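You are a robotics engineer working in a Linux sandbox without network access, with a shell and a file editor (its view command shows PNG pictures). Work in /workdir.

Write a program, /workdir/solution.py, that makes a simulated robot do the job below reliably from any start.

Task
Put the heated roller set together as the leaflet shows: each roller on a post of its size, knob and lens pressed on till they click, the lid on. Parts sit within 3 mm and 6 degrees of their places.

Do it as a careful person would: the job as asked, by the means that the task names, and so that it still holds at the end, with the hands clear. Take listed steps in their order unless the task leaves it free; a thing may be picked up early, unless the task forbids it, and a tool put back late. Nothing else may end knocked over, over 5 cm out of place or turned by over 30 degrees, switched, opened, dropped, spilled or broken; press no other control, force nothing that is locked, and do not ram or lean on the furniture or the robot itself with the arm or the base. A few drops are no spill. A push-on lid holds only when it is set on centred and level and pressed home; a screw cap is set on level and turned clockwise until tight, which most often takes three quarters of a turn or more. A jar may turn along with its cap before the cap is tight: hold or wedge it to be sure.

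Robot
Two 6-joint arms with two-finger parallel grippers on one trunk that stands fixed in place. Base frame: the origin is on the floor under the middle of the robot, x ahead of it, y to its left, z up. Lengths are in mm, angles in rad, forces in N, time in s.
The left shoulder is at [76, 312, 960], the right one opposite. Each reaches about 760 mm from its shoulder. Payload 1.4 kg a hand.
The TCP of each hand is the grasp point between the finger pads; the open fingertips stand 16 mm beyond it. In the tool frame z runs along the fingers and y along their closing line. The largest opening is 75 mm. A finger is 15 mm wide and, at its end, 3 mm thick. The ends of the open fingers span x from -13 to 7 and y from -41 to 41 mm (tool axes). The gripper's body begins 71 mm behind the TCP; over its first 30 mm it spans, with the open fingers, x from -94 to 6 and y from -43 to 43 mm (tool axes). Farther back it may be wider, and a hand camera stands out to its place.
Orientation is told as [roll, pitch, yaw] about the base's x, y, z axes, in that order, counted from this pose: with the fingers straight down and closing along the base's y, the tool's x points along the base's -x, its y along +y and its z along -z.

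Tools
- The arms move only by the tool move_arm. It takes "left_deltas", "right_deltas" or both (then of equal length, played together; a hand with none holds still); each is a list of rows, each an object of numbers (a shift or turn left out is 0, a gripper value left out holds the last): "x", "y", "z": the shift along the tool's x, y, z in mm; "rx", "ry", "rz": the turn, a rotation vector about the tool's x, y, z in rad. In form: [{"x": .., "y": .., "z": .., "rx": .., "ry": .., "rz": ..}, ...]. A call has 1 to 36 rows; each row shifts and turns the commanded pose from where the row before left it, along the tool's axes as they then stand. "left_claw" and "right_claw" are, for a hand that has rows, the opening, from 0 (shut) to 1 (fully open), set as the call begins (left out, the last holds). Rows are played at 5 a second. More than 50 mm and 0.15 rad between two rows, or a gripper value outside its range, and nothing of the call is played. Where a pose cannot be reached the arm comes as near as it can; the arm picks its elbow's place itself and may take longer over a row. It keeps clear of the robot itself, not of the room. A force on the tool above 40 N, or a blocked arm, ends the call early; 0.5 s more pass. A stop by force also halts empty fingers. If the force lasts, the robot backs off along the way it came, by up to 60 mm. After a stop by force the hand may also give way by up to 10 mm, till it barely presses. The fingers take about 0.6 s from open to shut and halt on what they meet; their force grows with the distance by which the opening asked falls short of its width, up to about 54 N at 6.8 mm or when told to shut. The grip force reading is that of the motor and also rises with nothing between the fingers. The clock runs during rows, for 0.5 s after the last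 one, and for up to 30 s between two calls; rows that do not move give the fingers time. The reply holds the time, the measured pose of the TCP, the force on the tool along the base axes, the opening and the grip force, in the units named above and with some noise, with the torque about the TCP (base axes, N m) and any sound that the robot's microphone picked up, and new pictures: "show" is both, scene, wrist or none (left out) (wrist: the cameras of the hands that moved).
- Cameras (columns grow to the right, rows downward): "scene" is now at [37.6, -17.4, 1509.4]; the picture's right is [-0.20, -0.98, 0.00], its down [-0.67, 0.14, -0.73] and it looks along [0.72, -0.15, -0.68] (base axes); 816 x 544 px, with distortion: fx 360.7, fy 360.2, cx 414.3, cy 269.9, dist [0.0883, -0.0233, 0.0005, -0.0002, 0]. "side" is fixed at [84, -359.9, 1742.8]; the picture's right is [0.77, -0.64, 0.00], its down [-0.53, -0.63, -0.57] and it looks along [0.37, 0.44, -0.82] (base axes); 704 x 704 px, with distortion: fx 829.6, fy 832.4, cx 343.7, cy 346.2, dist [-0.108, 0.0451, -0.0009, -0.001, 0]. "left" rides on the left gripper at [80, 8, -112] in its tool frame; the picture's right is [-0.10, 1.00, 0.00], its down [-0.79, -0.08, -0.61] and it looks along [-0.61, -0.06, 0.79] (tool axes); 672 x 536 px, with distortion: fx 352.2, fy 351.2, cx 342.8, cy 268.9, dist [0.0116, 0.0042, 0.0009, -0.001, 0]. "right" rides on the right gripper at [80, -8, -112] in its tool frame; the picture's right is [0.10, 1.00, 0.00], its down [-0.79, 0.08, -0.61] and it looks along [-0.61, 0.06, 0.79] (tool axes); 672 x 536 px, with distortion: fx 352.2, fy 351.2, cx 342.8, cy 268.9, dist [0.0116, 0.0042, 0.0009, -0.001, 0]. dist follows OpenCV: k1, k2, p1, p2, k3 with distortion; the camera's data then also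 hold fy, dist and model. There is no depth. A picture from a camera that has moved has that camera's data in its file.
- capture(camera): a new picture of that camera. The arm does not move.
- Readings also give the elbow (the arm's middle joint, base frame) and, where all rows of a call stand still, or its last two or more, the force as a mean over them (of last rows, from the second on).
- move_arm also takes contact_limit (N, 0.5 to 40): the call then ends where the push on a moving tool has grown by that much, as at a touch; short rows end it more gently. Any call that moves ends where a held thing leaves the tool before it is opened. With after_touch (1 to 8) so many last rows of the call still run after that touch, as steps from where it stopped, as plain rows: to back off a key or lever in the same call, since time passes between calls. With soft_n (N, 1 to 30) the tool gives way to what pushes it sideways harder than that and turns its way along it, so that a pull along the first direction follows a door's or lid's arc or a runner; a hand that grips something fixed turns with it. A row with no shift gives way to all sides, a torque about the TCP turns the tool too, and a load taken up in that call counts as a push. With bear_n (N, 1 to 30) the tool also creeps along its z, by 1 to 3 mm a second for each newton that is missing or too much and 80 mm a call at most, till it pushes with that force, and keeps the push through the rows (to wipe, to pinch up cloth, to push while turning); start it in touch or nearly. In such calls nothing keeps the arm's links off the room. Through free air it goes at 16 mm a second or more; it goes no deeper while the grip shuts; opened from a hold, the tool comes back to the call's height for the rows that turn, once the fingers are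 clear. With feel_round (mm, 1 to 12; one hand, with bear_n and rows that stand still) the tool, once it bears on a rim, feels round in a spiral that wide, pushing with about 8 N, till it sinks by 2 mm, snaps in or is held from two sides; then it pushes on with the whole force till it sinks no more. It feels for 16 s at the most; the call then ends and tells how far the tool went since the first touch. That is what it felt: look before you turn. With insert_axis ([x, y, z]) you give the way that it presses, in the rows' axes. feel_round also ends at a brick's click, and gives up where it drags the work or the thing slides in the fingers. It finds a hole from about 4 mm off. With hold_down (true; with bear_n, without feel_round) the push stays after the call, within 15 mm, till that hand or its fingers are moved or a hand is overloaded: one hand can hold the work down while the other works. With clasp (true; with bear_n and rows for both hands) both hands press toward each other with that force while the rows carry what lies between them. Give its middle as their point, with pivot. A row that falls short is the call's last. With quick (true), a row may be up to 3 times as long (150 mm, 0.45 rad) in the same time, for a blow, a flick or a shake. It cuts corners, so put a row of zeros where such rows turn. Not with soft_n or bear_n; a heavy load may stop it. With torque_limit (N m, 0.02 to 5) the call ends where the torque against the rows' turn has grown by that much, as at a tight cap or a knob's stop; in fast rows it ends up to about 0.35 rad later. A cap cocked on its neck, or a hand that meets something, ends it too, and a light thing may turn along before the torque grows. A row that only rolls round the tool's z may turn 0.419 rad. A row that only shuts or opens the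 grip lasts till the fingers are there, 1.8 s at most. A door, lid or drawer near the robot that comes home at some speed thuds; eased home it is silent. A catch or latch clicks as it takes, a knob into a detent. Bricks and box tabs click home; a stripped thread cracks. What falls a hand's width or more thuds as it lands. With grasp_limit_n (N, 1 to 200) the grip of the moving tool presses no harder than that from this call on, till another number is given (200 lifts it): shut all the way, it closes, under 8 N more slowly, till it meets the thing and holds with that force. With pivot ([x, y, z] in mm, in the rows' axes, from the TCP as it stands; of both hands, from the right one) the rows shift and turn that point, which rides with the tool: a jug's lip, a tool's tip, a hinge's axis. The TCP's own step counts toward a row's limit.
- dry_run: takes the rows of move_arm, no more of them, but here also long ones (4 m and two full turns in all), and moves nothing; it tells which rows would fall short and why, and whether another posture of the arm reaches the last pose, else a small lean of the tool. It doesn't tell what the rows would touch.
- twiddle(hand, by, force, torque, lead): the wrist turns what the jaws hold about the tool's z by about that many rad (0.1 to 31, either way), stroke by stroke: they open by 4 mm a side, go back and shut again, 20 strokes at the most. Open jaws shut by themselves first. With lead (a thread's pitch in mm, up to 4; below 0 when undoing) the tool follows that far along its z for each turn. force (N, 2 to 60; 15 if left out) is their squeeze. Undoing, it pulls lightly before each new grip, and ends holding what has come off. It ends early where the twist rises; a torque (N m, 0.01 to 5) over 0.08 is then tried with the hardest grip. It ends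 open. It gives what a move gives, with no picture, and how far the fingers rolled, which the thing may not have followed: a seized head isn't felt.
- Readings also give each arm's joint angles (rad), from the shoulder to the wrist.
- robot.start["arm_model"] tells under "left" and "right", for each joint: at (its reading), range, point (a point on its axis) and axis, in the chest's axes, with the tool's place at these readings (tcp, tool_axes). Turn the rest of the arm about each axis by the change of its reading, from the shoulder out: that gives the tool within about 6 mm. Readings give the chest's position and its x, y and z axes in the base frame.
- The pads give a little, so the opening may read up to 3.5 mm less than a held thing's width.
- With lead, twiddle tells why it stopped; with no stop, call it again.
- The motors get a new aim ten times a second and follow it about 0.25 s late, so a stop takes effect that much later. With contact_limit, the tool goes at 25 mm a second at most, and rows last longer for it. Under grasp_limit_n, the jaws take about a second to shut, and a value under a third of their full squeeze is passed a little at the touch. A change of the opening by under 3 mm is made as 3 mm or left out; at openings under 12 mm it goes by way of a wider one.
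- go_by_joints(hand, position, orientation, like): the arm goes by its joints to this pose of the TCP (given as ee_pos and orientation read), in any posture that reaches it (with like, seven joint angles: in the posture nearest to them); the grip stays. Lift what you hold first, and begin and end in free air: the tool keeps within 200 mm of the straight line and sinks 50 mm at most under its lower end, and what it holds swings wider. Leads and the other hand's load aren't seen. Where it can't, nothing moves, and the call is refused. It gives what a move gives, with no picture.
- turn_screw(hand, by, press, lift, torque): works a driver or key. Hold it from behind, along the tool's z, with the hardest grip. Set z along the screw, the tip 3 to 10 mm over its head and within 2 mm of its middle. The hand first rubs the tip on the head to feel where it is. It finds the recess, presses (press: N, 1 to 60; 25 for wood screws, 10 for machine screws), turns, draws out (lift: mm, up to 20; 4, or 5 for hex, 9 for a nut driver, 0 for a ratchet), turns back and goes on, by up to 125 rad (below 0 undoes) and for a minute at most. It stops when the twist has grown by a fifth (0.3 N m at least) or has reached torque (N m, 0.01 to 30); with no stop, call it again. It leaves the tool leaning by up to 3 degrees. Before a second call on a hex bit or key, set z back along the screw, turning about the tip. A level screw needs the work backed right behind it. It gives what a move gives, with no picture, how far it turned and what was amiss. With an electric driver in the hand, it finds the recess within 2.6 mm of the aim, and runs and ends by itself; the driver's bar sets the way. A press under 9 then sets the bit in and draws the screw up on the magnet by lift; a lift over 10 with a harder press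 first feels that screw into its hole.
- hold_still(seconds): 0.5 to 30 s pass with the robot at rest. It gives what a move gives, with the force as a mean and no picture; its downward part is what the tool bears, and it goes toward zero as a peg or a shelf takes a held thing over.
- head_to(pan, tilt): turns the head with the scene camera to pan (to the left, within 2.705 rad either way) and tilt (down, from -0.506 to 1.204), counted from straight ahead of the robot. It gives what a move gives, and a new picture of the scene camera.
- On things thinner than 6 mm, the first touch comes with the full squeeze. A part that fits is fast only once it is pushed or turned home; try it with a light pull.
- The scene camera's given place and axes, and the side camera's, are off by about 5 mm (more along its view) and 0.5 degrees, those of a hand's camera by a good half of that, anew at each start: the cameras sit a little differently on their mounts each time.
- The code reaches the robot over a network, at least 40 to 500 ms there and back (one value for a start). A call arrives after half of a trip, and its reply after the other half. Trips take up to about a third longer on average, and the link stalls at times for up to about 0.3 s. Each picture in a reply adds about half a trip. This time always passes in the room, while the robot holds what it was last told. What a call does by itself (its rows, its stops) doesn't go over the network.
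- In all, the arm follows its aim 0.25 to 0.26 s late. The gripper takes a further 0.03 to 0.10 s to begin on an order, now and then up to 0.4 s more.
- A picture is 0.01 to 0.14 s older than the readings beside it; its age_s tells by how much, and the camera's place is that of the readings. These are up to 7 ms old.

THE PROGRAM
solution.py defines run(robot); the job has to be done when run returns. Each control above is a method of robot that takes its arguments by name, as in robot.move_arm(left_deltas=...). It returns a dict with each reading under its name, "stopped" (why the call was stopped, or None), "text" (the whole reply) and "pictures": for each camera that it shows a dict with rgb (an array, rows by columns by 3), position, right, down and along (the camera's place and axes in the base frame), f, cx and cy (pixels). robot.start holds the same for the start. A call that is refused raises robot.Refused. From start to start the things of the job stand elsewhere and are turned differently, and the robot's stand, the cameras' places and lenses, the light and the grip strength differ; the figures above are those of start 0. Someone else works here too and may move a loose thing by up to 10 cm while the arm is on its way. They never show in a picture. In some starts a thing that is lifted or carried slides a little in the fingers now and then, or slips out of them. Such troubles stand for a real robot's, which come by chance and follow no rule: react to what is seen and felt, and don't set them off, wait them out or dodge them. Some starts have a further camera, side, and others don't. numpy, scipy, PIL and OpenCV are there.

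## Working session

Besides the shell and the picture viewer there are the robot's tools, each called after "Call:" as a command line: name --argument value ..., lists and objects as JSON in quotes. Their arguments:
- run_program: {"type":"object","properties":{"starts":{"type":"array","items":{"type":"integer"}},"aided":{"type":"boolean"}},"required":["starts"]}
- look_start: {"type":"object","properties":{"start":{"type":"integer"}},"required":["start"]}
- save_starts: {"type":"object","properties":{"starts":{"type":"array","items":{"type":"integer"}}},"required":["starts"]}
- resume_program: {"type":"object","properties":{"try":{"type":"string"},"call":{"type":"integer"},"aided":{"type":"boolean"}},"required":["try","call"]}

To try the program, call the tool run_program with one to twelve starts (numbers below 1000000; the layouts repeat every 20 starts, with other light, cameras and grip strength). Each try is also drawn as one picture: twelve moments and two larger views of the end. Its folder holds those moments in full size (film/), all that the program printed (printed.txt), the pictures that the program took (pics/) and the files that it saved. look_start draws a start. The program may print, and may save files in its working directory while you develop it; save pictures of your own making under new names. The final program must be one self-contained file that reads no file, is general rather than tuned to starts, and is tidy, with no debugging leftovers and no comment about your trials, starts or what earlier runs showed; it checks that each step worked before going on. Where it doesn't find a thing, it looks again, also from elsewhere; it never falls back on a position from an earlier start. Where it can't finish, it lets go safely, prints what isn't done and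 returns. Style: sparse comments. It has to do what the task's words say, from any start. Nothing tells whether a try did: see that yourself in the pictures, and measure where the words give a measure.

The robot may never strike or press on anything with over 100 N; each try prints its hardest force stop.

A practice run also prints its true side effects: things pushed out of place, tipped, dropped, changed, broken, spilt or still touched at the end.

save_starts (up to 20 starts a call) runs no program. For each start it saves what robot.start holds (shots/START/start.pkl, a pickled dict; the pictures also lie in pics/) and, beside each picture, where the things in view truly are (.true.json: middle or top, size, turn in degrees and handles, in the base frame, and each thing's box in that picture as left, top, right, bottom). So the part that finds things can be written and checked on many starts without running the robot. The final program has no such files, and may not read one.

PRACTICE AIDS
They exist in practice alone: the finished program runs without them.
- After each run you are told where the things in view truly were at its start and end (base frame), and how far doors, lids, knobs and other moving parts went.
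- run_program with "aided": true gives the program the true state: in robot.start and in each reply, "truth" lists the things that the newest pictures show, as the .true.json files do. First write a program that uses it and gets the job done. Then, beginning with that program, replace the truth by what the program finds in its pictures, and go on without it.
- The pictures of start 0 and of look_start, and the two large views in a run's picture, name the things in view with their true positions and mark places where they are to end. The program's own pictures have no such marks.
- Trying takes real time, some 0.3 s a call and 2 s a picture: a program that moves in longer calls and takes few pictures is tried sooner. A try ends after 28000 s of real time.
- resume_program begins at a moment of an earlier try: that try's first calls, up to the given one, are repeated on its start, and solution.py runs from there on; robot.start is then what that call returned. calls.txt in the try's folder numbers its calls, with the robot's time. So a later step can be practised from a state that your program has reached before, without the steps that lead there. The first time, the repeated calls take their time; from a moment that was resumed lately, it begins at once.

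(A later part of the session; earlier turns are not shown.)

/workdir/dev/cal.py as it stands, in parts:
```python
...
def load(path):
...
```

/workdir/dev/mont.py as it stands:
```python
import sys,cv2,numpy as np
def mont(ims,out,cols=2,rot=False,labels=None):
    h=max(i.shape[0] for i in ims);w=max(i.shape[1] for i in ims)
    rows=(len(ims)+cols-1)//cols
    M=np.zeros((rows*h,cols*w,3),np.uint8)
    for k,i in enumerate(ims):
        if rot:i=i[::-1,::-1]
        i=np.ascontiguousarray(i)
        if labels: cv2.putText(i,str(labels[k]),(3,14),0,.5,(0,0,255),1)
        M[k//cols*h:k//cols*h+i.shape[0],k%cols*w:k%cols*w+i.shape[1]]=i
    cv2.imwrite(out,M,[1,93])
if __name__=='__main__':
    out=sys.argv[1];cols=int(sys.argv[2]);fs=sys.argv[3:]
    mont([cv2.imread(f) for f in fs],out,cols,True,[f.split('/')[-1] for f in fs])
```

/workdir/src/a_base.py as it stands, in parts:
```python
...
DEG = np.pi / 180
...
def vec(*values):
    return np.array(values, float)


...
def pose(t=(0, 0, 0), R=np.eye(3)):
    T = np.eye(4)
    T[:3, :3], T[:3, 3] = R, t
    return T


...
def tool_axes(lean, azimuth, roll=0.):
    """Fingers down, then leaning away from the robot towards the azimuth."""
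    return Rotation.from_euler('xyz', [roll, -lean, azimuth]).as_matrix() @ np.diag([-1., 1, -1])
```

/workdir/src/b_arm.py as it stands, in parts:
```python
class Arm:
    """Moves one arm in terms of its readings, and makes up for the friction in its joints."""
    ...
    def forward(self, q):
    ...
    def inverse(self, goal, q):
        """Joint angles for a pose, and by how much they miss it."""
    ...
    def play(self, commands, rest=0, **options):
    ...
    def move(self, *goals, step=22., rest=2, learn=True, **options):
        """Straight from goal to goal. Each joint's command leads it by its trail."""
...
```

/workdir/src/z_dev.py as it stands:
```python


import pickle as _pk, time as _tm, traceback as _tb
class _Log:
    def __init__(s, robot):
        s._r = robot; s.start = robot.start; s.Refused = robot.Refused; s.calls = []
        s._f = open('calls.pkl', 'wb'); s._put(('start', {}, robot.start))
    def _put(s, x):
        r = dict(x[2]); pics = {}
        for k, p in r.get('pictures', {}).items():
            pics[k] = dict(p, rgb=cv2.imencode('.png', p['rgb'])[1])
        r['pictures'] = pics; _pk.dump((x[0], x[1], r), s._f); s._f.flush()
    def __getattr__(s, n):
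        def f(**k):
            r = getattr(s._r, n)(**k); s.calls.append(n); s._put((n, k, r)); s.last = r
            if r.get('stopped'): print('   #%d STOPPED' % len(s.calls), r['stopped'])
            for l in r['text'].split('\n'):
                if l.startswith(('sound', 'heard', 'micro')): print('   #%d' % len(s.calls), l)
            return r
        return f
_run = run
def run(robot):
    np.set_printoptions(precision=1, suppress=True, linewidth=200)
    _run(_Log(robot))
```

```bash
cd /workdir; cat > dev/t2.py <<'E'
def run(robot):
    import pickle
    L=Arm(robot,'left');out=[]
    L.move(pose([450,250,980],tool_axes(.7,-.1)))
    G=pose([650,180,920],tool_axes(45*DEG,-.2));L.move(G)
    q0=L.inverse(G,L.q)[0]
    def go(tag,qs,rest=0):
        r=L.play([L.forward(q)[0] for q in qs],rest);out.append((tag,r['clock'],L.inverse(L.command,L.q)[0]-q0,L.q-q0,L.force,np.array(r['left_joint angles'])[L.JOINTS]-q0))
    A=vec(15,45,45,30,30,30)*1e-3
    for s in np.r_[np.linspace(0,1,12),np.linspace(1,-1,36),np.linspace(-1,1,36)]:go('ramp',[q0+A*s])
    for i in range(8):go('hold',[],4)
    rng=np.random.default_rng(1)
    W=vec(4,25,20,13,12,10)*1e-3;mid=vec(0,2,-7,0,0,0)*1e-3
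    for i in range(8):
        go('away',[q0+rng.uniform(-1,1,6)*.05],1)
        go('dither',[q0+mid+W*a*(-1)**k for k,a in enumerate([1.6,1.4,1.25,1.1,.95,.8,.6,0]) for _ in(0,1)])
    for i in range(6):
        go('away',[q0+rng.uniform(-1,1,6)*.05],1)
        go('dither1',[q0+mid+W*a*(-1)**k for k,a in enumerate([3,2.6,2.2,1.9,1.6,1.3,1,0])])
    for i in range(6):
        go('away',[q0+rng.uniform(-1,1,6)*.05],1)
        go('oneway',[q0-2.5*W,q0-2.5*W,q0-W,q0,q0+W*.5,q0+W],2)
        go('relax',[q0+mid],2)
    pickle.dump(out,open('out.pkl','wb'))
E
cat src/a_base.py src/b_arm.py dev/t2.py src/z_dev.py > solution.py
```

```text
(no output)
```

Call:
run_program --starts '[3,1]' --aided true

```text
start 3: the program ran to its end; ended at 194 s after 140 calls; force stops 0; side effects: none; picture: runs/008_start3/film.png
truly, at the start (base frame, mm): large roller middle [503.0, 257.0, 779.0], turned 180.0 degrees; large roller middle [503.0, 187.0, 779.0], turned 180.0 degrees; medium roller middle [503.0, 119.0, 779.0], turned 180.0 degrees; medium roller middle [503.0, 55.0, 779.0], turned 180.0 degrees; small roller middle [503.0, -45.0, 779.0], turned 180.0 degrees; small roller middle [503.0, -103.0, 779.0], turned 180.0 degrees; pin cup middle [503.0, -197.0, 774.0], turned 180.0 degrees; roller lid middle [661.0, -110.0, 793.0], turned -90.0 degrees; heat knob middle [553.0, -140.0, 757.0], turned 180.0 degrees; lamp lens middle [563.0, -200.0, 758.0], turned 180.0 degrees; hair towel middle [576.0, 576.0, 763.0], its own corners [[556.0, 567.0, 745.0], [682.0, 479.0, 748.0], [667.0, 660.0, 745.0], [465.0, 712.0, 745.0]], 33% lying open
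truly, at the end (base frame, mm): large roller middle [503.0, 257.0, 779.0], turned 180.0 degrees; large roller middle [503.0, 187.0, 779.0], turned 180.0 degrees; medium roller middle [503.0, 119.0, 779.0], turned 180.0 degrees; medium roller middle [503.0, 55.0, 779.0], turned 180.0 degrees; small roller middle [503.0, -45.0, 779.0], turned 180.0 degrees; small roller middle [503.0, -103.0, 779.0], turned 180.0 degrees; pin cup middle [503.0, -197.0, 774.0], turned 180.0 degrees; roller lid middle [661.0, -110.0, 793.0], turned -90.0 degrees; heat knob middle [553.0, -140.0, 757.0], turned 180.0 degrees; lamp lens middle [563.0, -200.0, 758.0], turned 180.0 degrees; roller heater middle [638.0, 160.0, 791.0], turned -90.0 degrees; green work board middle [575.0, 25.0, 744.0], turned -90.0 degrees; roller leaflet middle [900.0, 63.0, 873.0], turned -85.0 degrees; hair towel middle [576.0, 576.0, 763.0], its own corners [[556.0, 567.0, 745.0], [682.0, 479.0, 748.0], [667.0, 660.0, 745.0], [465.0, 712.0, 745.0]], 33% lying open

start 1: the program ran to its end; ended at 187 s after 140 calls; force stops 0; side effects: none; picture: runs/008_start1/film.png
truly, at the start (base frame, mm): large roller middle [503.0, 257.0, 779.0], turned 180.0 degrees; large roller middle [503.0, 187.0, 779.0], turned 180.0 degrees; medium roller middle [503.0, 119.0, 779.0], turned 180.0 degrees; medium roller middle [503.0, 55.0, 779.0], turned 180.0 degrees; small roller middle [503.0, -45.0, 779.0], turned 180.0 degrees; small roller middle [503.0, -103.0, 779.0], turned 180.0 degrees; pin cup middle [503.0, -197.0, 774.0], turned 180.0 degrees; roller lid middle [661.0, -110.0, 793.0], turned -90.0 degrees; heat knob middle [553.0, -140.0, 757.0], turned 180.0 degrees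; lamp lens middle [563.0, -200.0, 758.0], turned 180.0 degrees; green work board middle [575.0, 25.0, 744.0], turned -90.0 degrees; roller heater middle [638.0, 160.0, 791.0], turned -90.0 degrees
truly, at the end (base frame, mm): large roller middle [503.0, 257.0, 779.0], turned 180.0 degrees; large roller middle [503.0, 187.0, 779.0], turned 180.0 degrees; medium roller middle [503.0, 119.0, 779.0], turned 180.0 degrees; medium roller middle [503.0, 55.0, 779.0], turned 180.0 degrees; small roller middle [503.0, -45.0, 779.0], turned 180.0 degrees; small roller middle [503.0, -103.0, 779.0], turned 180.0 degrees; pin cup middle [503.0, -197.0, 774.0], turned 180.0 degrees; roller lid middle [661.0, -110.0, 793.0], turned -90.0 degrees; heat knob middle [553.0, -140.0, 757.0], turned 180.0 degrees; lamp lens middle [563.0, -200.0, 758.0], turned 180.0 degrees; roller heater middle [638.0, 160.0, 791.0], turned -90.0 degrees; green work board middle [575.0, 25.0, 744.0], turned -90.0 degrees; roller leaflet middle [942.0, 131.0, 873.0], turned -93.0 degrees; hair towel middle [576.0, 576.0, 763.0], its own corners [[556.0, 567.0, 745.0], [682.0, 479.0, 748.0], [667.0, 660.0, 745.0], [465.0, 712.0, 745.0]], 33% lying open
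```

```bash
cd /workdir; python3 - <<'E'
import pickle,numpy as np
np.set_printoptions(precision=1,suppress=True,linewidth=200)
try:
    import matplotlib;matplotlib.use('Agg');import matplotlib.pyplot as plt
except Exception as e: plt=None;print(e)
for s in(3,1):
    O=pickle.load(open(f'runs/008_start{s}/out.pkl','rb'))
    print('start',s)
    for k,(t,c,cmd,q,f,qq) in enumerate(O):
        if t=='ramp' and s==3 and k<60 : print(t,round(c,1),cmd*1e3,q*1e3,(cmd-q)*1e3)
        elif t not in('ramp','away'): print(t,q*1e3,(cmd-q)*1e3)
E
```

```text
No module named 'matplotlib'
start 3
ramp 8.0 [-0. -0.  0. -0. -0. -0.] [  1.1 -14.6   9.3 -12.3   1.    2.8] [-1.1 14.6 -9.3 12.3 -1.  -2.8]
ramp 8.8 [1.4 4.1 4.1 2.7 2.7 2.7] [  1.4 -13.3   6.8  -7.    2.4   2.3] [-0.  17.4 -2.7  9.8  0.3  0.4]
ramp 9.7 [2.7 8.2 8.2 5.4 5.5 5.5] [  2.6 -13.3   7.8  -5.1   4.    3.9] [ 0.1 21.4  0.4 10.5  1.5  1.6]
ramp 10.5 [ 4.1 12.3 12.3  8.2  8.2  8.2] [  3.3 -13.4   8.1  -3.3   4.5   4.4] [ 0.7 25.7  4.2 11.4  3.7  3.7]
ramp 11.4 [ 5.5 16.4 16.4 10.9 10.9 10.9] [  3.4 -12.7  20.   -3.9   3.8   3.8] [ 2.1 29.  -3.6 14.8  7.1  7.1]
ramp 12.4 [ 6.8 20.4 20.5 13.6 13.6 13.6] [  4.6 -11.4  28.9  -3.1   5.7   6.9] [ 2.2 31.8 -8.4 16.7  7.9  6.7]
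ramp 13.2 [ 8.2 24.5 24.6 16.3 16.4 16.4] [ 4.2 -8.3 27.9 -2.1  4.1  7.3] [ 4.  32.9 -3.3 18.5 12.3  9. ]
ramp 14.0 [ 9.5 28.6 28.7 19.1 19.1 19.1] [ 4.3 -3.5 32.4 -4.4  7.1  7.4] [ 5.3 32.1 -3.7 23.5 12.  11.7]
ramp 14.8 [10.9 32.7 32.8 21.8 21.8 21.8] [ 5.1 -2.4 39.2 -0.4  9.6 12.6] [ 5.8 35.1 -6.5 22.2 12.2  9.3]
ramp 15.6 [12.3 36.8 36.9 24.5 24.5 24.5] [ 6.3  1.8 39.3  2.4 14.4 13.5] [ 6.  35.  -2.4 22.1 10.2 11. ]
ramp 16.4 [13.6 40.9 40.9 27.2 27.3 27.3] [ 6.5 11.8 37.5 12.2 14.2 16.2] [ 7.1 29.1  3.4 15.1 13.  11.1]
ramp 17.2 [15. 45. 45. 30. 30. 30.] [10.2 10.6 46.8  9.3 20.6 19. ] [ 4.8 34.4 -1.8 20.7  9.4 11. ]
ramp 18.0 [15. 45. 45. 30. 30. 30.] [10.  14.  43.7 16.  18.9 22. ] [ 5.  31.   1.3 14.  11.1  8. ]
ramp 18.8 [14.1 42.4 42.5 28.3 28.3 28.3] [10.2 14.5 42.9 18.2 20.3 23.7] [ 3.9 27.9 -0.4 10.   8.   4.6]
ramp 19.6 [13.3 39.8 39.9 26.6 26.6 26.6] [10.2 11.7 47.9 17.1 19.6 23. ] [ 3.1 28.2 -8.   9.5  6.9  3.6]
ramp 20.4 [12.4 37.3 37.3 24.8 24.9 24.9] [ 9.9 12.9 44.7 21.  18.7 22. ] [ 2.5 24.3 -7.4  3.8  6.1  2.8]
ramp 21.2 [11.6 34.7 34.7 23.1 23.1 23.1] [ 9.9 13.4 43.8 21.4 18.7 22. ] [ 1.7 21.3 -9.1  1.7  4.4  1.2]
ramp 22.0 [10.7 32.1 32.1 21.4 21.4 21.4] [ 9.1 12.7 46.8 17.1 18.9 22.2] [  1.6  19.4 -14.7   4.3   2.5  -0.7]
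ramp 22.8 [ 9.9 29.6 29.6 19.7 19.7 19.7] [ 9.3 13.2 45.5 17.9 19.  22.3] [  0.6  16.4 -16.    1.8   0.7  -2.6]
ramp 23.6 [ 9. 27. 27. 18. 18. 18.] [ 9.4 13.6 44.  19.  19.1 22.4] [ -0.4  13.3 -17.   -1.   -1.1  -4.4]
ramp 24.4 [ 8.1 24.4 24.4 16.3 16.3 16.3] [ 8.2 14.3 42.  20.3 18.3 21.4] [ -0.   10.1 -17.5  -4.   -2.   -5.1]
ramp 25.2 [ 7.3 21.9 21.9 14.6 14.6 14.6] [ 7.6 13.5 40.9 19.2 18.  20.9] [ -0.3   8.4 -19.1  -4.6  -3.4  -6.3]
ramp 26.1 [ 6.4 19.3 19.3 12.9 12.9 12.9] [ 7.5 12.7 41.7 17.2 18.  18.5] [ -1.1   6.6 -22.5  -4.3  -5.1  -5.7]
ramp 26.9 [ 5.6 16.7 16.7 11.1 11.1 11.1] [ 5.6 14.3 38.8 18.4 16.1 18.6] [ -0.    2.4 -22.1  -7.3  -4.9  -7.5]
ramp 27.7 [ 4.7 14.1 14.2  9.4  9.4  9.4] [ 5.9 12.2 35.7 16.6 16.4 18.8] [ -1.2   2.  -21.6  -7.2  -7.   -9.3]
ramp 28.5 [ 3.9 11.6 11.6  7.7  7.7  7.7] [ 4.7 12.9 33.9 15.8 15.7 17.8] [ -0.9  -1.3 -22.3  -8.1  -7.9 -10.1]
ramp 29.4 [3. 9. 9. 6. 6. 6.] [ 4.8 12.9 27.9 16.6 10.5 11.8] [ -1.8  -4.  -18.9 -10.6  -4.5  -5.8]
ramp 30.4 [2.1 6.4 6.4 4.3 4.3 4.3] [ 4.4 14.3 18.7 17.4  8.9 12.2] [ -2.2  -7.9 -12.3 -13.1  -4.7  -7.9]
ramp 31.2 [1.3 3.9 3.9 2.6 2.6 2.6] [ 4.2 12.7 21.6 12.1  8.2 11.3] [ -2.9  -8.9 -17.7  -9.6  -5.7  -8.7]
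ramp 32.0 [0.4 1.3 1.3 0.8 0.9 0.9] [ 4.3 12.4 21.  12.   9.3 11.3] [ -3.8 -11.2 -19.7 -11.2  -8.4 -10.4]
ramp 32.8 [-0.4 -1.3 -1.3 -0.9 -0.9 -0.9] [ 4.6 12.5 14.5  8.4  9.9 10.7] [ -5.  -13.8 -15.8  -9.3 -10.8 -11.5]
ramp 33.6 [-1.3 -3.9 -3.8 -2.6 -2.6 -2.6] [ 3.7 12.5 13.2  7.7  8.   8.6] [ -5.  -16.4 -17.1 -10.3 -10.5 -11.1]
ramp 34.4 [-2.1 -6.4 -6.4 -4.3 -4.3 -4.3] [ 4.4 12.7  9.8  3.9  9.4  6.8] [ -6.5 -19.1 -16.2  -8.2 -13.7 -11.1]
ramp 35.2 [-3. -9. -9. -6. -6. -6.] [ 3.8 12.5  6.8  3.2  9.1  6.4] [ -6.8 -21.5 -15.7  -9.2 -15.1 -12.4]
ramp 36.0 [ -3.9 -11.6 -11.5  -7.7  -7.7  -7.7] [ 3.7 12.7  2.1  4.7  8.8  1.9] [ -7.5 -24.3 -13.6 -12.4 -16.5  -9.6]
ramp 36.8 [ -4.7 -14.2 -14.1  -9.5  -9.4  -9.4] [ 0.4 12.   3.5  1.9  1.   1. ] [ -5.2 -26.2 -17.6 -11.3 -10.4 -10.5]
ramp 37.6 [ -5.6 -16.7 -16.7 -11.2 -11.1 -11.1] [ 0.1 11.6 -1.   1.8  0.6 -3.5] [ -5.7 -28.3 -15.7 -13.  -11.7  -7.7]
ramp 38.4 [ -6.4 -19.3 -19.2 -12.9 -12.9 -12.9] [-2.5 12.4 -3.7  3.7 -5.9 -4. ] [ -3.9 -31.7 -15.5 -16.6  -7.   -8.9]
ramp 39.2 [ -7.3 -21.9 -21.8 -14.6 -14.6 -14.6] [-2.1 10.  -3.3 -3.3 -5.1 -7.1] [ -5.2 -31.9 -18.5 -11.3  -9.5  -7.4]
ramp 40.0 [ -8.1 -24.5 -24.4 -16.3 -16.3 -16.3] [ -4.3   6.3  -5.6  -9.2 -11.5  -9.3] [ -3.9 -30.8 -18.7  -7.1  -4.8  -7. ]
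ramp 40.8 [ -9.  -27.  -26.9 -18.1 -18.  -18. ] [ -4.5   5.8 -10.6  -8.7 -12.5 -12.2] [ -4.5 -32.8 -16.4  -9.3  -5.5  -5.8]
ramp 41.6 [ -9.9 -29.6 -29.5 -19.8 -19.7 -19.7] [ -4.6   6.8 -27.8  -6.5 -12.7 -14.8] [ -5.3 -36.3  -1.7 -13.3  -7.1  -4.9]
ramp 42.4 [-10.7 -32.2 -32.1 -21.5 -21.4 -21.4] [ -4.7   7.  -29.8  -4.7 -12.9 -17. ] [ -6.  -39.2  -2.3 -16.7  -8.5  -4.4]
ramp 43.2 [-11.6 -34.7 -34.7 -23.2 -23.1 -23.1] [ -5.3  -1.6 -27.   -7.9 -17.1 -15.9] [ -6.3 -33.2  -7.7 -15.3  -6.1  -7.2]
ramp 44.0 [-12.4 -37.3 -37.2 -24.9 -24.9 -24.9] [ -6.8  -2.3 -26.9  -9.2 -18.2 -16.9] [ -5.6 -35.  -10.4 -15.7  -6.7  -8. ]
ramp 44.8 [-13.3 -39.9 -39.8 -26.6 -26.6 -26.6] [ -7.   -9.3 -29.  -12.2 -18.2 -20.1] [ -6.3 -30.5 -10.8 -14.4  -8.4  -6.5]
ramp 45.6 [-14.1 -42.5 -42.4 -28.3 -28.3 -28.3] [ -7.  -13.3 -29.  -19.2 -19.  -21.3] [ -7.1 -29.2 -13.4  -9.2  -9.3  -7. ]
ramp 46.5 [-15.  -45.  -44.9 -30.  -30.  -30. ] [ -8.  -13.  -35.2 -16.2 -19.3 -23.2] [ -7.  -32.   -9.7 -13.8 -10.7  -6.8]
ramp 47.3 [-15.  -45.  -44.9 -30.  -30.  -30. ] [ -9.6 -13.4 -36.8 -17.3 -22.8 -26.1] [ -5.4 -31.7  -8.2 -12.8  -7.2  -3.9]
ramp 48.1 [-14.1 -42.4 -42.4 -28.3 -28.3 -28.3] [ -9.  -13.  -37.9 -16.7 -20.4 -25.7] [ -5.1 -29.5  -4.5 -11.7  -7.9  -2.6]
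ramp 48.9 [-13.3 -39.9 -39.8 -26.6 -26.6 -26.6] [ -9.  -12.5 -39.1 -15.9 -20.4 -25.7] [ -4.2 -27.4  -0.7 -10.7  -6.2  -0.9]
ramp 49.7 [-12.4 -37.3 -37.3 -24.9 -24.9 -24.9] [ -9.1 -14.4 -34.9 -20.2 -20.4 -25.7] [ -3.4 -22.9  -2.4  -4.7  -4.4   0.8]
ramp 50.5 [-11.6 -34.7 -34.7 -23.2 -23.1 -23.1] [ -9.3 -14.5 -34.7 -20.2 -20.6 -25.8] [ -2.3 -20.2   0.   -2.9  -2.6   2.7]
ramp 51.3 [-10.7 -32.1 -32.1 -21.4 -21.4 -21.4] [ -8.6 -13.7 -36.3 -18.5 -20.1 -25.4] [ -2.1 -18.4   4.1  -3.   -1.3   4. ]
ramp 52.1 [ -9.9 -29.6 -29.6 -19.7 -19.7 -19.7] [ -8.7 -13.2 -37.3 -16.9 -19.8 -23.5] [ -1.2 -16.3   7.8  -2.8   0.1   3.8]
ramp 53.1 [ -9. -27. -27. -18. -18. -18.] [ -8.  -14.8 -18.8 -21.8 -19.6 -22. ] [ -1.  -12.2  -8.2   3.8   1.6   4. ]
ramp 53.9 [ -8.1 -24.4 -24.4 -16.3 -16.3 -16.3] [ -7.2 -13.4 -21.4 -19.6 -19.  -21.5] [ -0.9 -11.   -3.    3.3   2.7   5.3]
ramp 54.7 [ -7.3 -22.  -21.6 -14.7 -14.6 -14.6] [ -6.9 -15.4 -18.  -21.1 -18.7 -21.3] [-0.4 -6.6 -3.6  6.4  4.1  6.7]
ramp 55.5 [ -6.4 -19.4 -19.1 -13.  -12.8 -12.9] [ -6.5 -15.6 -16.8 -22.1 -18.4 -21. ] [ 0.  -3.7 -2.3  9.1  5.6  8.2]
ramp 56.3 [ -5.6 -16.7 -16.7 -11.1 -11.1 -11.1] [ -6.2 -16.  -15.7 -22.7 -18.2 -20.9] [ 0.7 -0.7 -1.  11.6  7.1  9.7]
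hold [ 8.4 15.4 44.7 13.5 17.1 24.6] [ 6.6 29.5  0.4 16.5 12.9  5.4]
hold [ 8.8 15.9 45.1 12.6 17.4 24.8] [ 6.2 29.1 -0.1 17.4 12.6  5.2]
hold [ 9.  17.6 42.3 15.7 17.5 25. ] [ 6.  27.4  2.7 14.3 12.5  5. ]
hold [ 8.6 17.3 45.2 13.1 17.2 24.8] [ 6.4 27.7 -0.1 16.9 12.8  5.2]
hold [ 8.8 18.8 42.2 16.5 17.7 24.2] [ 6.2 26.1  2.8 13.5 12.3  5.8]
hold [ 9.1 18.7 43.7 15.2 17.8 24.4] [ 5.9 26.3  1.3 14.8 12.2  5.6]
hold [ 9.6 17.  46.7 13.9 18.2 24.8] [ 5.4 28.  -1.7 16.1 11.8  5.2]
hold [10.  17.8 46.  14.8 19.  25.9] [ 5.  27.2 -1.  15.2 11.   4.1]
dither [ 2.3 10.9  1.5  3.1 -1.2 -1.2] [-2.3 -8.9 -8.5 -3.1  1.2  1.2]
dither [ 3.9 -2.8 10.  -7.8  3.3  1.3] [ -3.9   4.8 -17.    7.8  -3.3  -1.3]
dither [ 2.1  5.3 -1.4 -2.5  2.   0. ] [-2.1 -3.4 -5.5  2.4 -2.  -0. ]
dither [ 2.6  2.9 -8.1  5.6  2.  -1. ] [-2.7 -0.9  1.1 -5.6 -2.   0.9]
dither [ 4.   1.4  2.5 -3.5  3.4  1.4] [-4.   0.6 -9.5  3.5 -3.4 -1.4]
dither [ 4.5 -2.   6.5 -4.1  2.4  0.4] [ -4.5   4.  -13.5   4.1  -2.4  -0.4]
dither [ 3.8  4.9 -5.   3.4  1.9 -0.1] [-3.9 -3.  -2.  -3.5 -1.9  0.1]
dither [ 2.7  1.1  2.9  2.4  1.3 -3.7] [-2.7  0.9 -9.9 -2.4 -1.3  3.7]
dither1 [ 3.6 -5.1  1.1 -0.7  3.9 -3.1] [-3.7  7.  -8.   0.6 -3.9  3.1]
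dither1 [ 4.2 -1.3 -0.7  2.4  7.7 -1.3] [-4.2  3.2 -6.2 -2.5 -7.7  1.3]
dither1 [ 2.8 -4.  -2.  -7.6  1.3 -3.6] [-2.8  6.  -4.8  7.5 -1.3  3.7]
dither1 [ 1.6 -3.9  3.4 -8.   1.9 -3.1] [ -1.6   5.8 -10.2   7.9  -1.8   3.1]
dither1 [ 3.  -0.2  1.3 -2.7  5.5 -3.5] [-3.   2.2 -8.2  2.6 -5.5  3.5]
dither1 [ 0.5 -1.7 -0.1 -6.8  2.6 -5.3] [-0.4  3.7 -6.8  6.7 -2.6  5.3]
oneway [ 1.7  5.3 15.  -2.9  7.4 -1.7] [ 2.3 19.7  5.1 15.9  4.6 11.7]
relax [ 0.4  5.3  9.3 -2.3  4.5 -2.6] [ -0.4  -3.3 -16.3   2.2  -4.5   2.6]
oneway [ 1.6  1.4 24.4 -3.4  2.7 -0.3] [ 2.4 23.6 -4.4 16.4  9.3 10.3]
relax [ 0.9  1.  22.4 -3.9 -0.2 -2.2] [ -0.9   1.  -29.3   3.9   0.2   2.2]
oneway [  0.2  -0.7  22.6 -11.5   7.9  -4.1] [ 3.8 25.7 -2.6 24.5  4.1 14.1]
relax [-0.6 -0.1 18.9 -6.4  5.4 -4.7] [  0.6   2.1 -25.9   6.4  -5.4   4.7]
oneway [-0.3  1.7 18.1 -7.4  4.8 -0.2] [ 4.3 23.3  2.  20.3  7.2 10.2]
relax [-0.2  1.9 14.6 -4.1  4.9 -0.1] [  0.2   0.1 -21.6   4.1  -4.9   0.1]
oneway [ 0.8  3.7 11.7 -5.   5.2 -5.9] [ 3.2 21.3  8.4 18.   6.8 15.9]
relax [ 0.7  4.4 10.  -6.   3.9 -5.2] [ -0.7  -2.4 -17.    6.   -3.9   5.2]
oneway [ 4.7  2.5 19.2 -8.3  8.9  4.1] [-0.7 22.4  0.8 21.3  3.1  5.9]
relax [ 2.5  3.8 14.4 -5.8  6.5  2.5] [ -2.5  -1.8 -21.4   5.8  -6.5  -2.5]
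start 1
hold [ 9.5 22.2 44.4 14.  18.4 24. ] [ 5.5 22.8  0.7 15.9 11.6  6. ]
hold [ 9.7 22.  45.5 13.1 18.5 24.2] [ 5.3 23.  -0.5 16.9 11.5  5.8]
hold [10.1 24.1 41.2 17.3 18.7 24.5] [ 4.9 20.9  3.9 12.7 11.3  5.5]
hold [10.3 23.9 42.4 16.4 18.9 24.7] [ 4.7 21.1  2.7 13.6 11.1  5.3]
hold [10.5 24.2 42.7 15.8 19.  24.8] [ 4.5 20.8  2.3 14.2 11.   5.2]
hold [10.5 23.8 43.8 15.1 19.  24.9] [ 4.5 21.2  1.2 14.9 11.   5.1]
hold [10.8 23.5 44.5 15.6 19.2 25.1] [ 4.2 21.5  0.5 14.4 10.8  4.9]
hold [11.1 23.3 45.7 14.6 19.3 25.3] [ 3.9 21.7 -0.7 15.4 10.7  4.7]
dither [ 2.5  3.1 -5.5 -1.2  0.4  0.3] [-2.5 -1.1 -1.5  1.2 -0.4 -0.4]
dither [ 1.8  2.8 -6.1 -0.3  1.8 -0.2] [-1.8 -0.8 -0.9  0.3 -1.8  0.2]
dither [1.9 5.4 4.3 0.7 2.  2.1] [ -1.9  -3.4 -11.3  -0.7  -2.   -2.1]
dither [-0.3  5.4  5.  -5.  -0.3 -2.4] [  0.3  -3.4 -12.    5.    0.3   2.4]
dither [ 3.7 10.8  8.8  0.8  3.8 -0.2] [ -3.7  -8.8 -15.8  -0.8  -3.8   0.2]
dither [ 2.9  2.7 21.2 -6.4  2.6  0.7] [ -2.9  -0.7 -28.1   6.4  -2.6  -0.7]
dither [  2.3   7.3 -16.6  -3.3  -1.    0.9] [-2.3 -5.3  9.7  3.3  1.  -0.9]
dither [  4.7   6.4 -10.8   0.9   4.   -3. ] [-4.7 -4.4  3.9 -0.9 -3.9  3. ]
dither1 [ 1.7  1.3 -5.6  3.7 -0.9 -0.9] [-1.7  0.6 -1.3 -3.7  0.9  0.9]
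dither1 [ 1.  -9.6 14.1 -8.1  4.  -0. ] [ -1.   11.6 -21.1   8.1  -4.    0. ]
dither1 [ 4.2 -0.1  4.3 -0.8  3.1  0.1] [ -4.2   2.1 -11.3   0.8  -3.1  -0.1]
dither1 [ 0.4  7.7 -6.3 -1.  -0.9 -3.9] [-0.5 -5.8 -0.6  1.   0.9  3.9]
dither1 [  4.7  15.8 -17.3   2.9   4.9   1.9] [ -4.7 -13.8  10.3  -2.9  -4.9  -1.9]
dither1 [ 0.6  5.  -6.5 -4.1  2.  -1. ] [-0.6 -3.  -0.5  4.  -2.   1. ]
oneway [-0.1 10.2  1.9  0.4  0.6  0.7] [ 4.1 14.8 18.1 12.6 11.4  9.3]
relax [-0.6  7.4  4.2 -3.2 -1.7  0.3] [  0.6  -5.4 -11.2   3.2   1.7  -0.3]
oneway [ 0.6 10.6 -1.7 -1.5  1.7 -0.3] [ 3.4 14.4 21.7 14.4 10.3 10.3]
relax [ -0.8   9.9 -14.4   0.9  -1.3  -1.3] [ 0.8 -7.9  7.4 -0.9  1.3  1.3]
oneway [ -1.4  24.  -20.6   9.1   1.7  -0.3] [ 5.4  1.  40.6  3.9 10.3 10.3]
relax [ -1.6  21.  -18.    5.4   1.6  -0.4] [  1.6 -19.   11.   -5.4  -1.6   0.4]
oneway [-3.1 15.3 -9.3  4.4 -2.9 -2.9] [ 7.1  9.7 29.3  8.6 14.9 12.9]
relax [ -3.1  14.4 -11.1   5.1  -2.8  -2.9] [  3.1 -12.4   4.1  -5.1   2.8   2.9]
oneway [-1.  14.6 -5.3  4.1 -0.6  1.4] [ 5.  10.4 25.3  8.9 12.6  8.6]
relax [ -0.9  17.2 -20.8   7.   -0.5   1.5] [  0.9 -15.2  13.8  -7.    0.5  -1.5]
oneway [ 3.  13.2 -3.1  0.4  2.9 -2.2] [ 1.  11.8 23.1 12.6  9.1 12.2]
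relax [  1.8  10.9 -14.4   1.9   0.   -3. ] [-1.8 -8.9  7.4 -1.9 -0.   3. ]
```

```bash
cd /workdir; cat > dev/calls.py <<'E'
import pickle,cv2
def load(path,pics=True):
    f=open(path,'rb');L=[]
    while True:
        try:n,k,r=pickle.load(f)
        except EOFError:return L
        if pics:
            for p in r['pictures'].values():p['rgb']=cv2.imdecode(p['rgb'],1)
        L.append((n,k,r))
E
cd dev; python3 - <<'E'
import pickle,numpy as np,cv2
from calls import load
np.set_printoptions(precision=1,suppress=True,linewidth=200)
for s in(3,1):
    O=pickle.load(open(f'../runs/008_start{s}/out.pkl','rb'));C=load(f'../runs/008_start{s}/calls.pkl',False)[3:]
    a=np.array([np.r_[o[2],o[5],o[3]]*1e3 for o in O[:92]])
    im=np.full((600,1200,3),255,np.uint8)
    for j in range(6):
        ox,oy=200+400*(j%3),150+300*(j//3);sc=140/abs(a[:,j]).max()
        for col,off in(((0,0,255),6),((255,0,0),12)):
            y=a[:,off+j]-a[:,off+j].mean()
            cv2.polylines(im,[np.c_[ox+a[:,j]*sc*1.3,oy-y*sc].astype(np.int32)],False,col,1,cv2.LINE_AA)
    cv2.imwrite(f'../v/h{s}.png',im)
    if s==3:
      for k in range(36,62):print(O[k][2]*1e3,O[k][5]*1e3,C[k][2]['left_ee_pos'],C[k][2]['left_orientation'],C[k][2]['left_force'],C[k][2]['left_elbow'])
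cv2.imwrite('../v/a.png',np.vstack([cv2.imread(f'../v/h{s}.png') for s in(3,1)]))
E
```

```text
[ -5.6 -16.7 -16.7 -11.2 -11.1 -11.1] [ 0.7 12.2 -1.2  1.8  1.8 -2.5] [649.4, 180.3, 913.4] [0.004, -0.773, -0.205] [0.3, -0.4, -0.5] [270.0, 256.9, 1139.1]
[ -6.4 -19.3 -19.2 -12.9 -12.9 -12.9] [-1.3 12.2 -1.2  1.8 -4.2 -2.5] [649.7, 180.8, 913.7] [-0.002, -0.773, -0.203] [-0.7, -0.7, -1.3] [270.2, 258.0, 1139.0]
[ -7.3 -21.9 -21.8 -14.6 -14.6 -14.6] [-1.3 10.2 -3.2 -3.2 -5.2 -7.5] [651.1, 180.5, 915.9] [0.002, -0.782, -0.208] [0.5, -0.8, -1.3] [269.1, 258.0, 1139.1]
[ -8.1 -24.5 -24.4 -16.3 -16.3 -16.3] [-3.3  6.2 -8.2 -7.2 -9.2 -9.5] [653.0, 180.5, 919.8] [-0.002, -0.794, -0.209] [2.9, -0.3, 0.4] [269.1, 258.1, 1139.9]
[ -9.  -27.  -26.9 -18.1 -18.  -18. ] [ -3.3   6.2 -12.2  -7.2 -11.2 -10.5] [654.0, 180.4, 922.0] [0.0, -0.799, -0.213] [0.7, -0.3, -1.2] [269.1, 258.1, 1139.9]
[ -9.9 -29.6 -29.5 -19.8 -19.7 -19.7] [ -3.3   6.2 -27.2  -7.2 -11.2 -14.5] [657.2, 179.9, 927.9] [0.003, -0.813, -0.217] [0.5, -0.6, -1.6] [269.1, 258.1, 1139.9]
[-10.7 -32.2 -32.1 -21.5 -21.4 -21.4] [ -3.3   5.2 -27.2  -7.2 -11.2 -16.5] [657.3, 180.0, 928.3] [0.005, -0.813, -0.22] [0.6, -0.4, -1.2] [269.1, 258.1, 1139.9]
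[-11.6 -34.7 -34.7 -23.2 -23.1 -23.1] [ -5.3  -1.8 -26.2  -8.2 -18.2 -16.5] [657.5, 179.6, 932.7] [0.0, -0.822, -0.218] [1.8, -0.3, -0.5] [268.2, 259.0, 1141.9]
[-12.4 -37.3 -37.2 -24.9 -24.9 -24.9] [ -6.3  -1.8 -27.2  -8.2 -18.2 -16.5] [657.9, 180.3, 933.3] [0.0, -0.824, -0.218] [1.9, -0.3, -0.6] [267.1, 259.1, 1142.0]
[-13.3 -39.9 -39.8 -26.6 -26.6 -26.6] [ -6.3 -10.8 -27.2 -14.2 -18.2 -19.5] [659.1, 180.3, 938.7] [0.004, -0.836, -0.223] [2.2, -0.7, -0.8] [266.0, 260.0, 1143.1]
[-14.1 -42.5 -42.4 -28.3 -28.3 -28.3] [ -6.3 -12.8 -31.2 -15.2 -18.2 -21.5] [660.5, 180.0, 942.1] [0.005, -0.847, -0.225] [-0.2, -0.7, -1.9] [266.2, 260.0, 1144.0]
[-15.  -45.  -44.9 -30.  -30.  -30. ] [ -8.3 -12.8 -36.2 -15.2 -19.2 -23.5] [661.3, 180.5, 944.0] [0.007, -0.85, -0.227] [-0.4, -0.3, -1.3] [266.2, 260.0, 1144.0]
[-15.  -45.  -44.9 -30.  -30.  -30. ] [ -8.3 -12.8 -38.2 -17.2 -23.2 -26.5] [661.9, 180.9, 945.0] [0.007, -0.853, -0.23] [2.5, -0.6, -0.3] [266.2, 260.0, 1144.0]
[-14.1 -42.4 -42.4 -28.3 -28.3 -28.3] [ -8.3 -14.8 -38.2 -17.2 -21.2 -26.5] [662.0, 180.9, 945.1] [0.009, -0.853, -0.23] [0.9, 0.0, -1.1] [266.2, 260.0, 1144.0]
[-13.3 -39.9 -39.8 -26.6 -26.6 -26.6] [ -8.3 -14.8 -38.2 -17.2 -21.2 -24.5] [662.1, 180.9, 945.2] [0.009, -0.853, -0.23] [0.5, 0.0, -0.5] [266.2, 260.0, 1144.0]
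[-12.4 -37.3 -37.3 -24.9 -24.9 -24.9] [ -8.3 -14.8 -36.2 -19.2 -21.2 -24.5] [662.1, 180.9, 945.3] [0.009, -0.855, -0.23] [4.9, -0.9, -0.8] [265.0, 260.0, 1143.9]
[-11.6 -34.7 -34.7 -23.2 -23.1 -23.1] [ -8.3 -14.8 -36.2 -19.2 -21.2 -24.5] [662.1, 181.0, 945.3] [0.009, -0.855, -0.23] [3.8, -0.8, 0.2] [265.0, 260.0, 1143.9]
[-10.7 -32.1 -32.1 -21.4 -21.4 -21.4] [ -8.3 -14.8 -36.2 -17.2 -21.2 -24.5] [662.0, 180.7, 945.2] [0.009, -0.854, -0.23] [3.4, -0.5, -0.4] [265.0, 260.0, 1143.9]
[ -9.9 -29.6 -29.6 -19.7 -19.7 -19.7] [ -8.3 -14.8 -36.2 -17.2 -19.2 -23.5] [661.9, 180.7, 945.1] [0.007, -0.853, -0.227] [2.5, -0.4, 0.1] [265.0, 260.0, 1143.9]
[ -9. -27. -27. -18. -18. -18.] [ -8.3 -14.8 -19.2 -21.2 -19.2 -21.5] [659.1, 180.8, 939.3] [0.005, -0.841, -0.225] [1.9, -0.2, 0.5] [265.0, 260.0, 1143.9]
[ -8.1 -24.4 -24.4 -16.3 -16.3 -16.3] [ -6.3 -14.8 -20.2 -19.2 -19.2 -21.5] [659.1, 180.4, 939.2] [0.005, -0.84, -0.225] [0.5, -1.1, -1.9] [265.0, 260.0, 1143.9]
[ -7.3 -22.  -21.6 -14.7 -14.6 -14.6] [ -6.3 -14.8 -19.2 -21.2 -19.2 -21.5] [658.7, 180.3, 939.2] [0.005, -0.84, -0.225] [1.9, -0.8, -0.3] [265.0, 260.0, 1143.9]
[ -6.4 -19.4 -19.1 -13.  -12.8 -12.9] [ -6.3 -14.8 -19.2 -21.2 -19.2 -21.5] [658.6, 180.1, 939.0] [0.005, -0.84, -0.225] [1.9, -0.2, -0.4] [265.0, 260.0, 1143.9]
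[ -5.6 -16.7 -16.7 -11.1 -11.1 -11.1] [ -6.3 -14.8 -20.2 -19.2 -19.2 -21.5] [658.5, 180.0, 938.9] [0.005, -0.84, -0.225] [1.2, 0.3, -0.2] [265.0, 260.0, 1143.9]
[ -4.7 -14.1 -14.1  -9.4  -9.4  -9.4] [ -6.3 -14.8 -20.2 -19.2 -19.2 -21.5] [658.5, 180.0, 938.7] [0.004, -0.838, -0.225] [-0.5, 0.6, 0.6] [265.0, 260.0, 1143.9]
[ -3.9 -11.6 -11.6  -7.7  -7.7  -7.7] [ -5.3 -14.8 -15.2 -21.2 -18.2 -17.5] [657.8, 179.6, 937.5] [0.002, -0.836, -0.222] [2.5, -0.5, 0.6] [264.8, 259.1, 1144.0]
```

View /workdir/v/a.png

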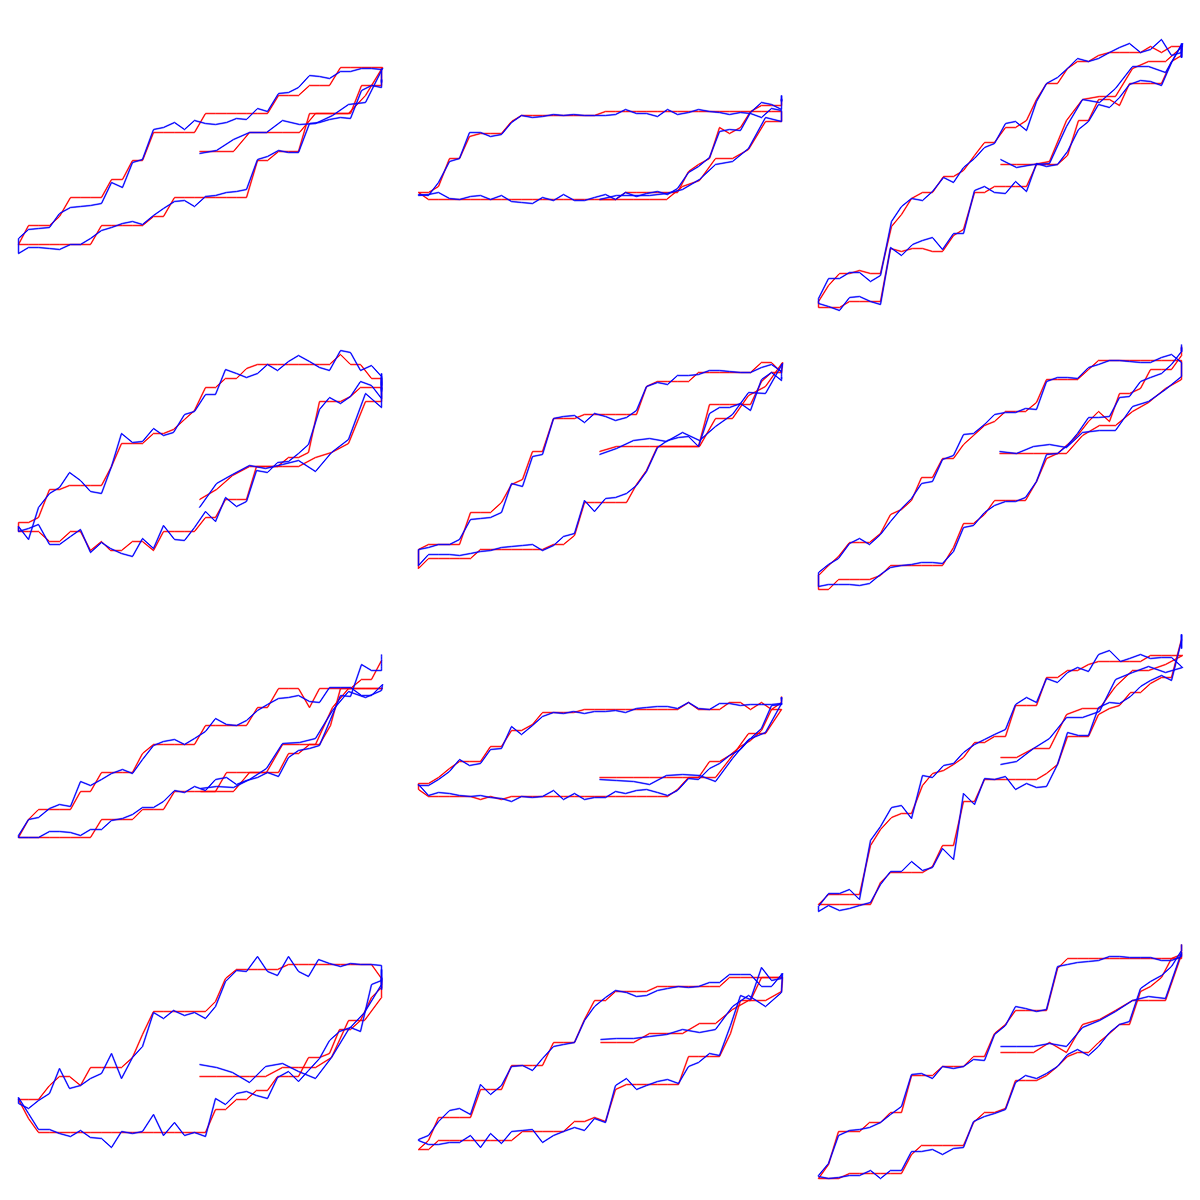

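```bash
cd /workdir/dev; python3 - <<'E'
import pickle,numpy as np,cv2
from mont import mont
for s in(1,3):
    L=pickle.load(open(f'../runs/005_start{s}/log.pkl','rb'))
    W=[]
    for i,(n,h,r) in enumerate(L):
        p=r['pictures'][h];a=cv2.resize(p['rgb'],None,fx=.25,fy=.25,interpolation=cv2.INTER_AREA).reshape(-1,3).astype(np.float32)+1
        lo,hi=a.min(1),a.max(1);ok=(lo>.66*hi)&(hi<250);ok&=lo>=np.percentile(lo[ok],88)
        if s==3:print(i,h,np.round(r[h+'_ee_pos']),np.round(np.degrees(r[h+'_orientation'])),np.median(a[ok],0),np.median(p['rgb'][480:,300:380].reshape(-1,3),0),p['position'],p['along'])
mont([L[i][2]['pictures'][L[i][1]]['rgb'][:,:,::-1] for i in(0,8,26,34)],'../v/a.jpg',2,True)
E
```

```text
0 left [ 395.  251. 1001.] [ -1. -10. -10.] [233. 222. 195.] [65. 63. 57.] [ 299.8  277.1 1097. ] [ 0.7111 -0.1979 -0.6746]
1 left [447. 201. 985.] [ -0. -20. -15.] [214.5 207.  187. ] [48. 46. 41.] [ 338.8  239.2 1062. ] [ 0.799  -0.2846 -0.5298]
2 left [516. 198. 954.] [  0. -21. -15.] [228. 219. 198.] [51. 49. 44.] [ 407.6  234.3 1029.9] [ 0.8041 -0.2745 -0.5273]
3 left [539. 170. 905.] [ -0. -16. -16.] [221. 211. 189.] [50. 49. 44.] [437.8 207.1 990.4] [ 0.7534 -0.2771 -0.5963]
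4 left [559. 167. 888.] [ -0. -21. -15.] [214. 204. 183.] [44. 43. 38.] [451.2 205.5 964.1] [ 0.7995 -0.2855 -0.5284]
5 left [558. 168. 872.] [ -1. -29. -15.] [215. 208. 187.] [42. 40. 35.] [441.  208.4 931.3] [ 0.8628 -0.3024 -0.4051]
6 left [557. 168. 869.] [ -1. -38. -15.] [227. 220. 199.] [41. 39. 34.] [431.8 210.8 907.2] [ 0.916  -0.3165 -0.2466]
7 left [599. 168. 887.] [ -0. -31. -15.] [224. 216. 195.] [43. 41. 36.] [478.7 208.4 941.8] [ 0.8825 -0.2969 -0.3646]
8 left [597. 169. 870.] [ -0. -38. -15.] [217. 210. 190.] [39. 37. 32.] [471.5 210.1 907.5] [ 0.9199 -0.3051 -0.246 ]
9 left [640. 168. 890.] [  0. -41. -14.] [222. 214. 193.] [38. 36. 32.] [512.3 209.  921.7] [ 0.9332 -0.299  -0.1993]
10 left [637. 168. 866.] [ -0. -48. -14.] [210. 200. 180.] [32. 30. 25.] [507.1 210.1 880.3] [ 0.9481 -0.3093 -0.0729]
11 left [678. 166. 899.] [  0. -51. -13.] [230. 223. 202.] [37. 35. 30.] [545.5 204.6 906.3] [ 0.959  -0.2821 -0.0248]
12 left [679. 166. 902.] [ -0. -46. -13.] [233. 226. 205.] [40. 38. 32.] [548.  204.  920.7] [ 0.9545 -0.2793 -0.1048]
13 left [687. 228. 880.] [  0. -46.  -7.] [228. 220. 199.] [40. 37. 32.] [552.5 251.9 898.5] [ 0.9788 -0.1767 -0.1029]
14 left [689. 280. 894.] [  0. -48. -25.] [219. 212. 193.] [31. 28. 22.] [568.  343.1 908.5] [ 0.882  -0.4658 -0.0718]
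15 left [622. 300. 867.] [ -0. -39. -39.] [213. 206. 187.] [34. 32. 27.] [524.5 389.5 902.5] [ 0.7132 -0.6622 -0.2297]
16 left [560. 300. 869.] [ -1. -25. -49.] [190. 179. 158.] [38. 36. 32.] [489.  397.3 936.6] [ 0.5231 -0.7171 -0.4607]
17 left [560. 230. 874.] [ -0. -21.  -7.] [227. 218. 195.] [52. 50. 45.] [447.1 252.7 949.6] [ 0.8327 -0.172  -0.5263]
18 left [554. 101. 877.] [ -0. -25. -21.] [218. 207. 181.] [41. 39. 34.] [444.7 150.8 944.3] [ 0.8051 -0.3717 -0.4622]
19 left [558.  62. 877.] [ -1. -30.  -0.] [222. 212. 188.] [41. 39. 35.] [432.   71.1 933.5] [ 0.922  -0.0685 -0.3811]
20 left [601.  60. 880.] [ -1. -40.  20.] [229. 219. 196.] [36. 35. 29.] [473.   24.  913.3] [ 0.9406  0.2654 -0.212 ]
21 left [504.  52. 871.] [  0. -25. -29.] [227. 216. 191.] [46. 44. 40.] [403.1 116.  938.5] [ 0.7465 -0.476  -0.4649]
22 left [496. -34. 885.] [  0. -34. -37.] [213. 203. 184.] [38. 36. 31.] [397.5  50.2 931.3] [ 0.7192 -0.6224 -0.3088]
23 left [474. -96. 886.] [ -0. -39. -43.] [202. 196. 177.] [34.  32.  27.5] [3.823e+02 8.000e-01 9.213e+02] [ 0.6662 -0.7104 -0.2269]
24 left [451. 100. 871.] [  0.  -9. -25.] [211. 200. 173.] [48. 47. 42.] [365.  146.9 967.7] [ 0.6379 -0.3585 -0.6816]
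25 left [447. 222. 874.] [  0.  -8. -12.] [198. 188. 164.] [56. 54. 48.] [354.7 247.7 971.9] [ 0.6931 -0.1992 -0.6927]
26 left [398. 300. 991.] [ 1. -8. -0.] [207. 200. 179.] [58. 55. 50.] [ 302.3  307.  1089.8] [ 0.7167 -0.0541 -0.6954]
27 right [ 395. -251. 1000.] [  1. -10.  10.] [173. 165. 145.] [48. 47. 42.] [ 300.1 -277.3 1096.6] [ 0.709   0.197  -0.6771]
28 right [ 444. -203.  942.] [ 1. -9. 15.] [185. 180. 163.] [54. 52. 47.] [ 353.2 -236.8 1039.2] [ 0.6869  0.2547 -0.6807]
29 right [ 500. -171.  904.] [  1. -11.  15.] [180. 175. 160.] [50. 48. 43.] [ 406.4 -206.3  998.8] [ 0.6984  0.264  -0.6652]
30 right [ 535. -169.  886.] [  1. -14.  15.] [177. 170. 152.] [44. 43. 38.] [ 435.  -204.3  974.3] [ 0.7446  0.264  -0.6131]
31 right [ 538. -168.  868.] [  1. -28.  14.] [196. 191. 172.] [38. 37. 32.] [ 421.3 -207.6  929.1] [ 0.8629  0.2936 -0.4113]
32 right [ 580. -142.  906.] [  0. -31.  17.] [207. 198. 175.] [37. 35. 31.] [ 462.1 -187.2  960.6] [ 0.8696  0.334  -0.3636]
33 right [ 620. -124.  911.] [  0. -40.  18.] [209. 199. 173.] [30. 29. 24.] [ 494.9 -171.9  944.2] [ 0.9114  0.3547 -0.2088]
34 right [ 658. -113.  908.] [  0. -45.  18.] [220. 210. 183.] [29. 28. 23.] [ 531.3 -161.   930.7] [ 0.9244  0.3585 -0.1304]
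35 right [ 660. -112.  885.] [  0. -53.  18.] [217. 208. 182.] [27. 25. 20.] [ 531.9 -161.1  888. ] [0.9328 0.3601 0.0109]
36 right [563. -52. 886.] [  0. -39.  29.] [224. 213. 187.] [33. 32. 27.] [ 451.2 -122.8  921.9] [ 0.8194  0.5249 -0.2306]
37 right [521.  38. 888.] [  0. -43.  39.] [205. 196. 171.] [21. 20. 16.] [421.2 -53.5 914.4] [ 0.7251  0.6709 -0.1555]
38 right [518.  40. 903.] [ -1. -45.  60.] [223. 214. 186.] [19. 18. 13.] [456.5 -80.1 924.2] [ 0.4512  0.8839 -0.1227]
39 right [481.  17. 901.] [ -0. -30.  51.] [213. 203. 177.] [27. 26. 22.] [406.8 -84.5 957.3] [ 0.5429  0.7512 -0.3755]
40 right [447. -49. 891.] [  1. -14.  36.] [180. 171. 148.] [37.5 36.  32. ] [ 367.3 -117.   979.6] [ 0.5967  0.512  -0.6179]
41 right [ 402. -249.  992.] [ 0. -9. 10.] [155. 151. 136.] [46. 45. 40.] [ 308.3 -273.6 1089.6] [ 0.7018  0.1865 -0.6875]
```

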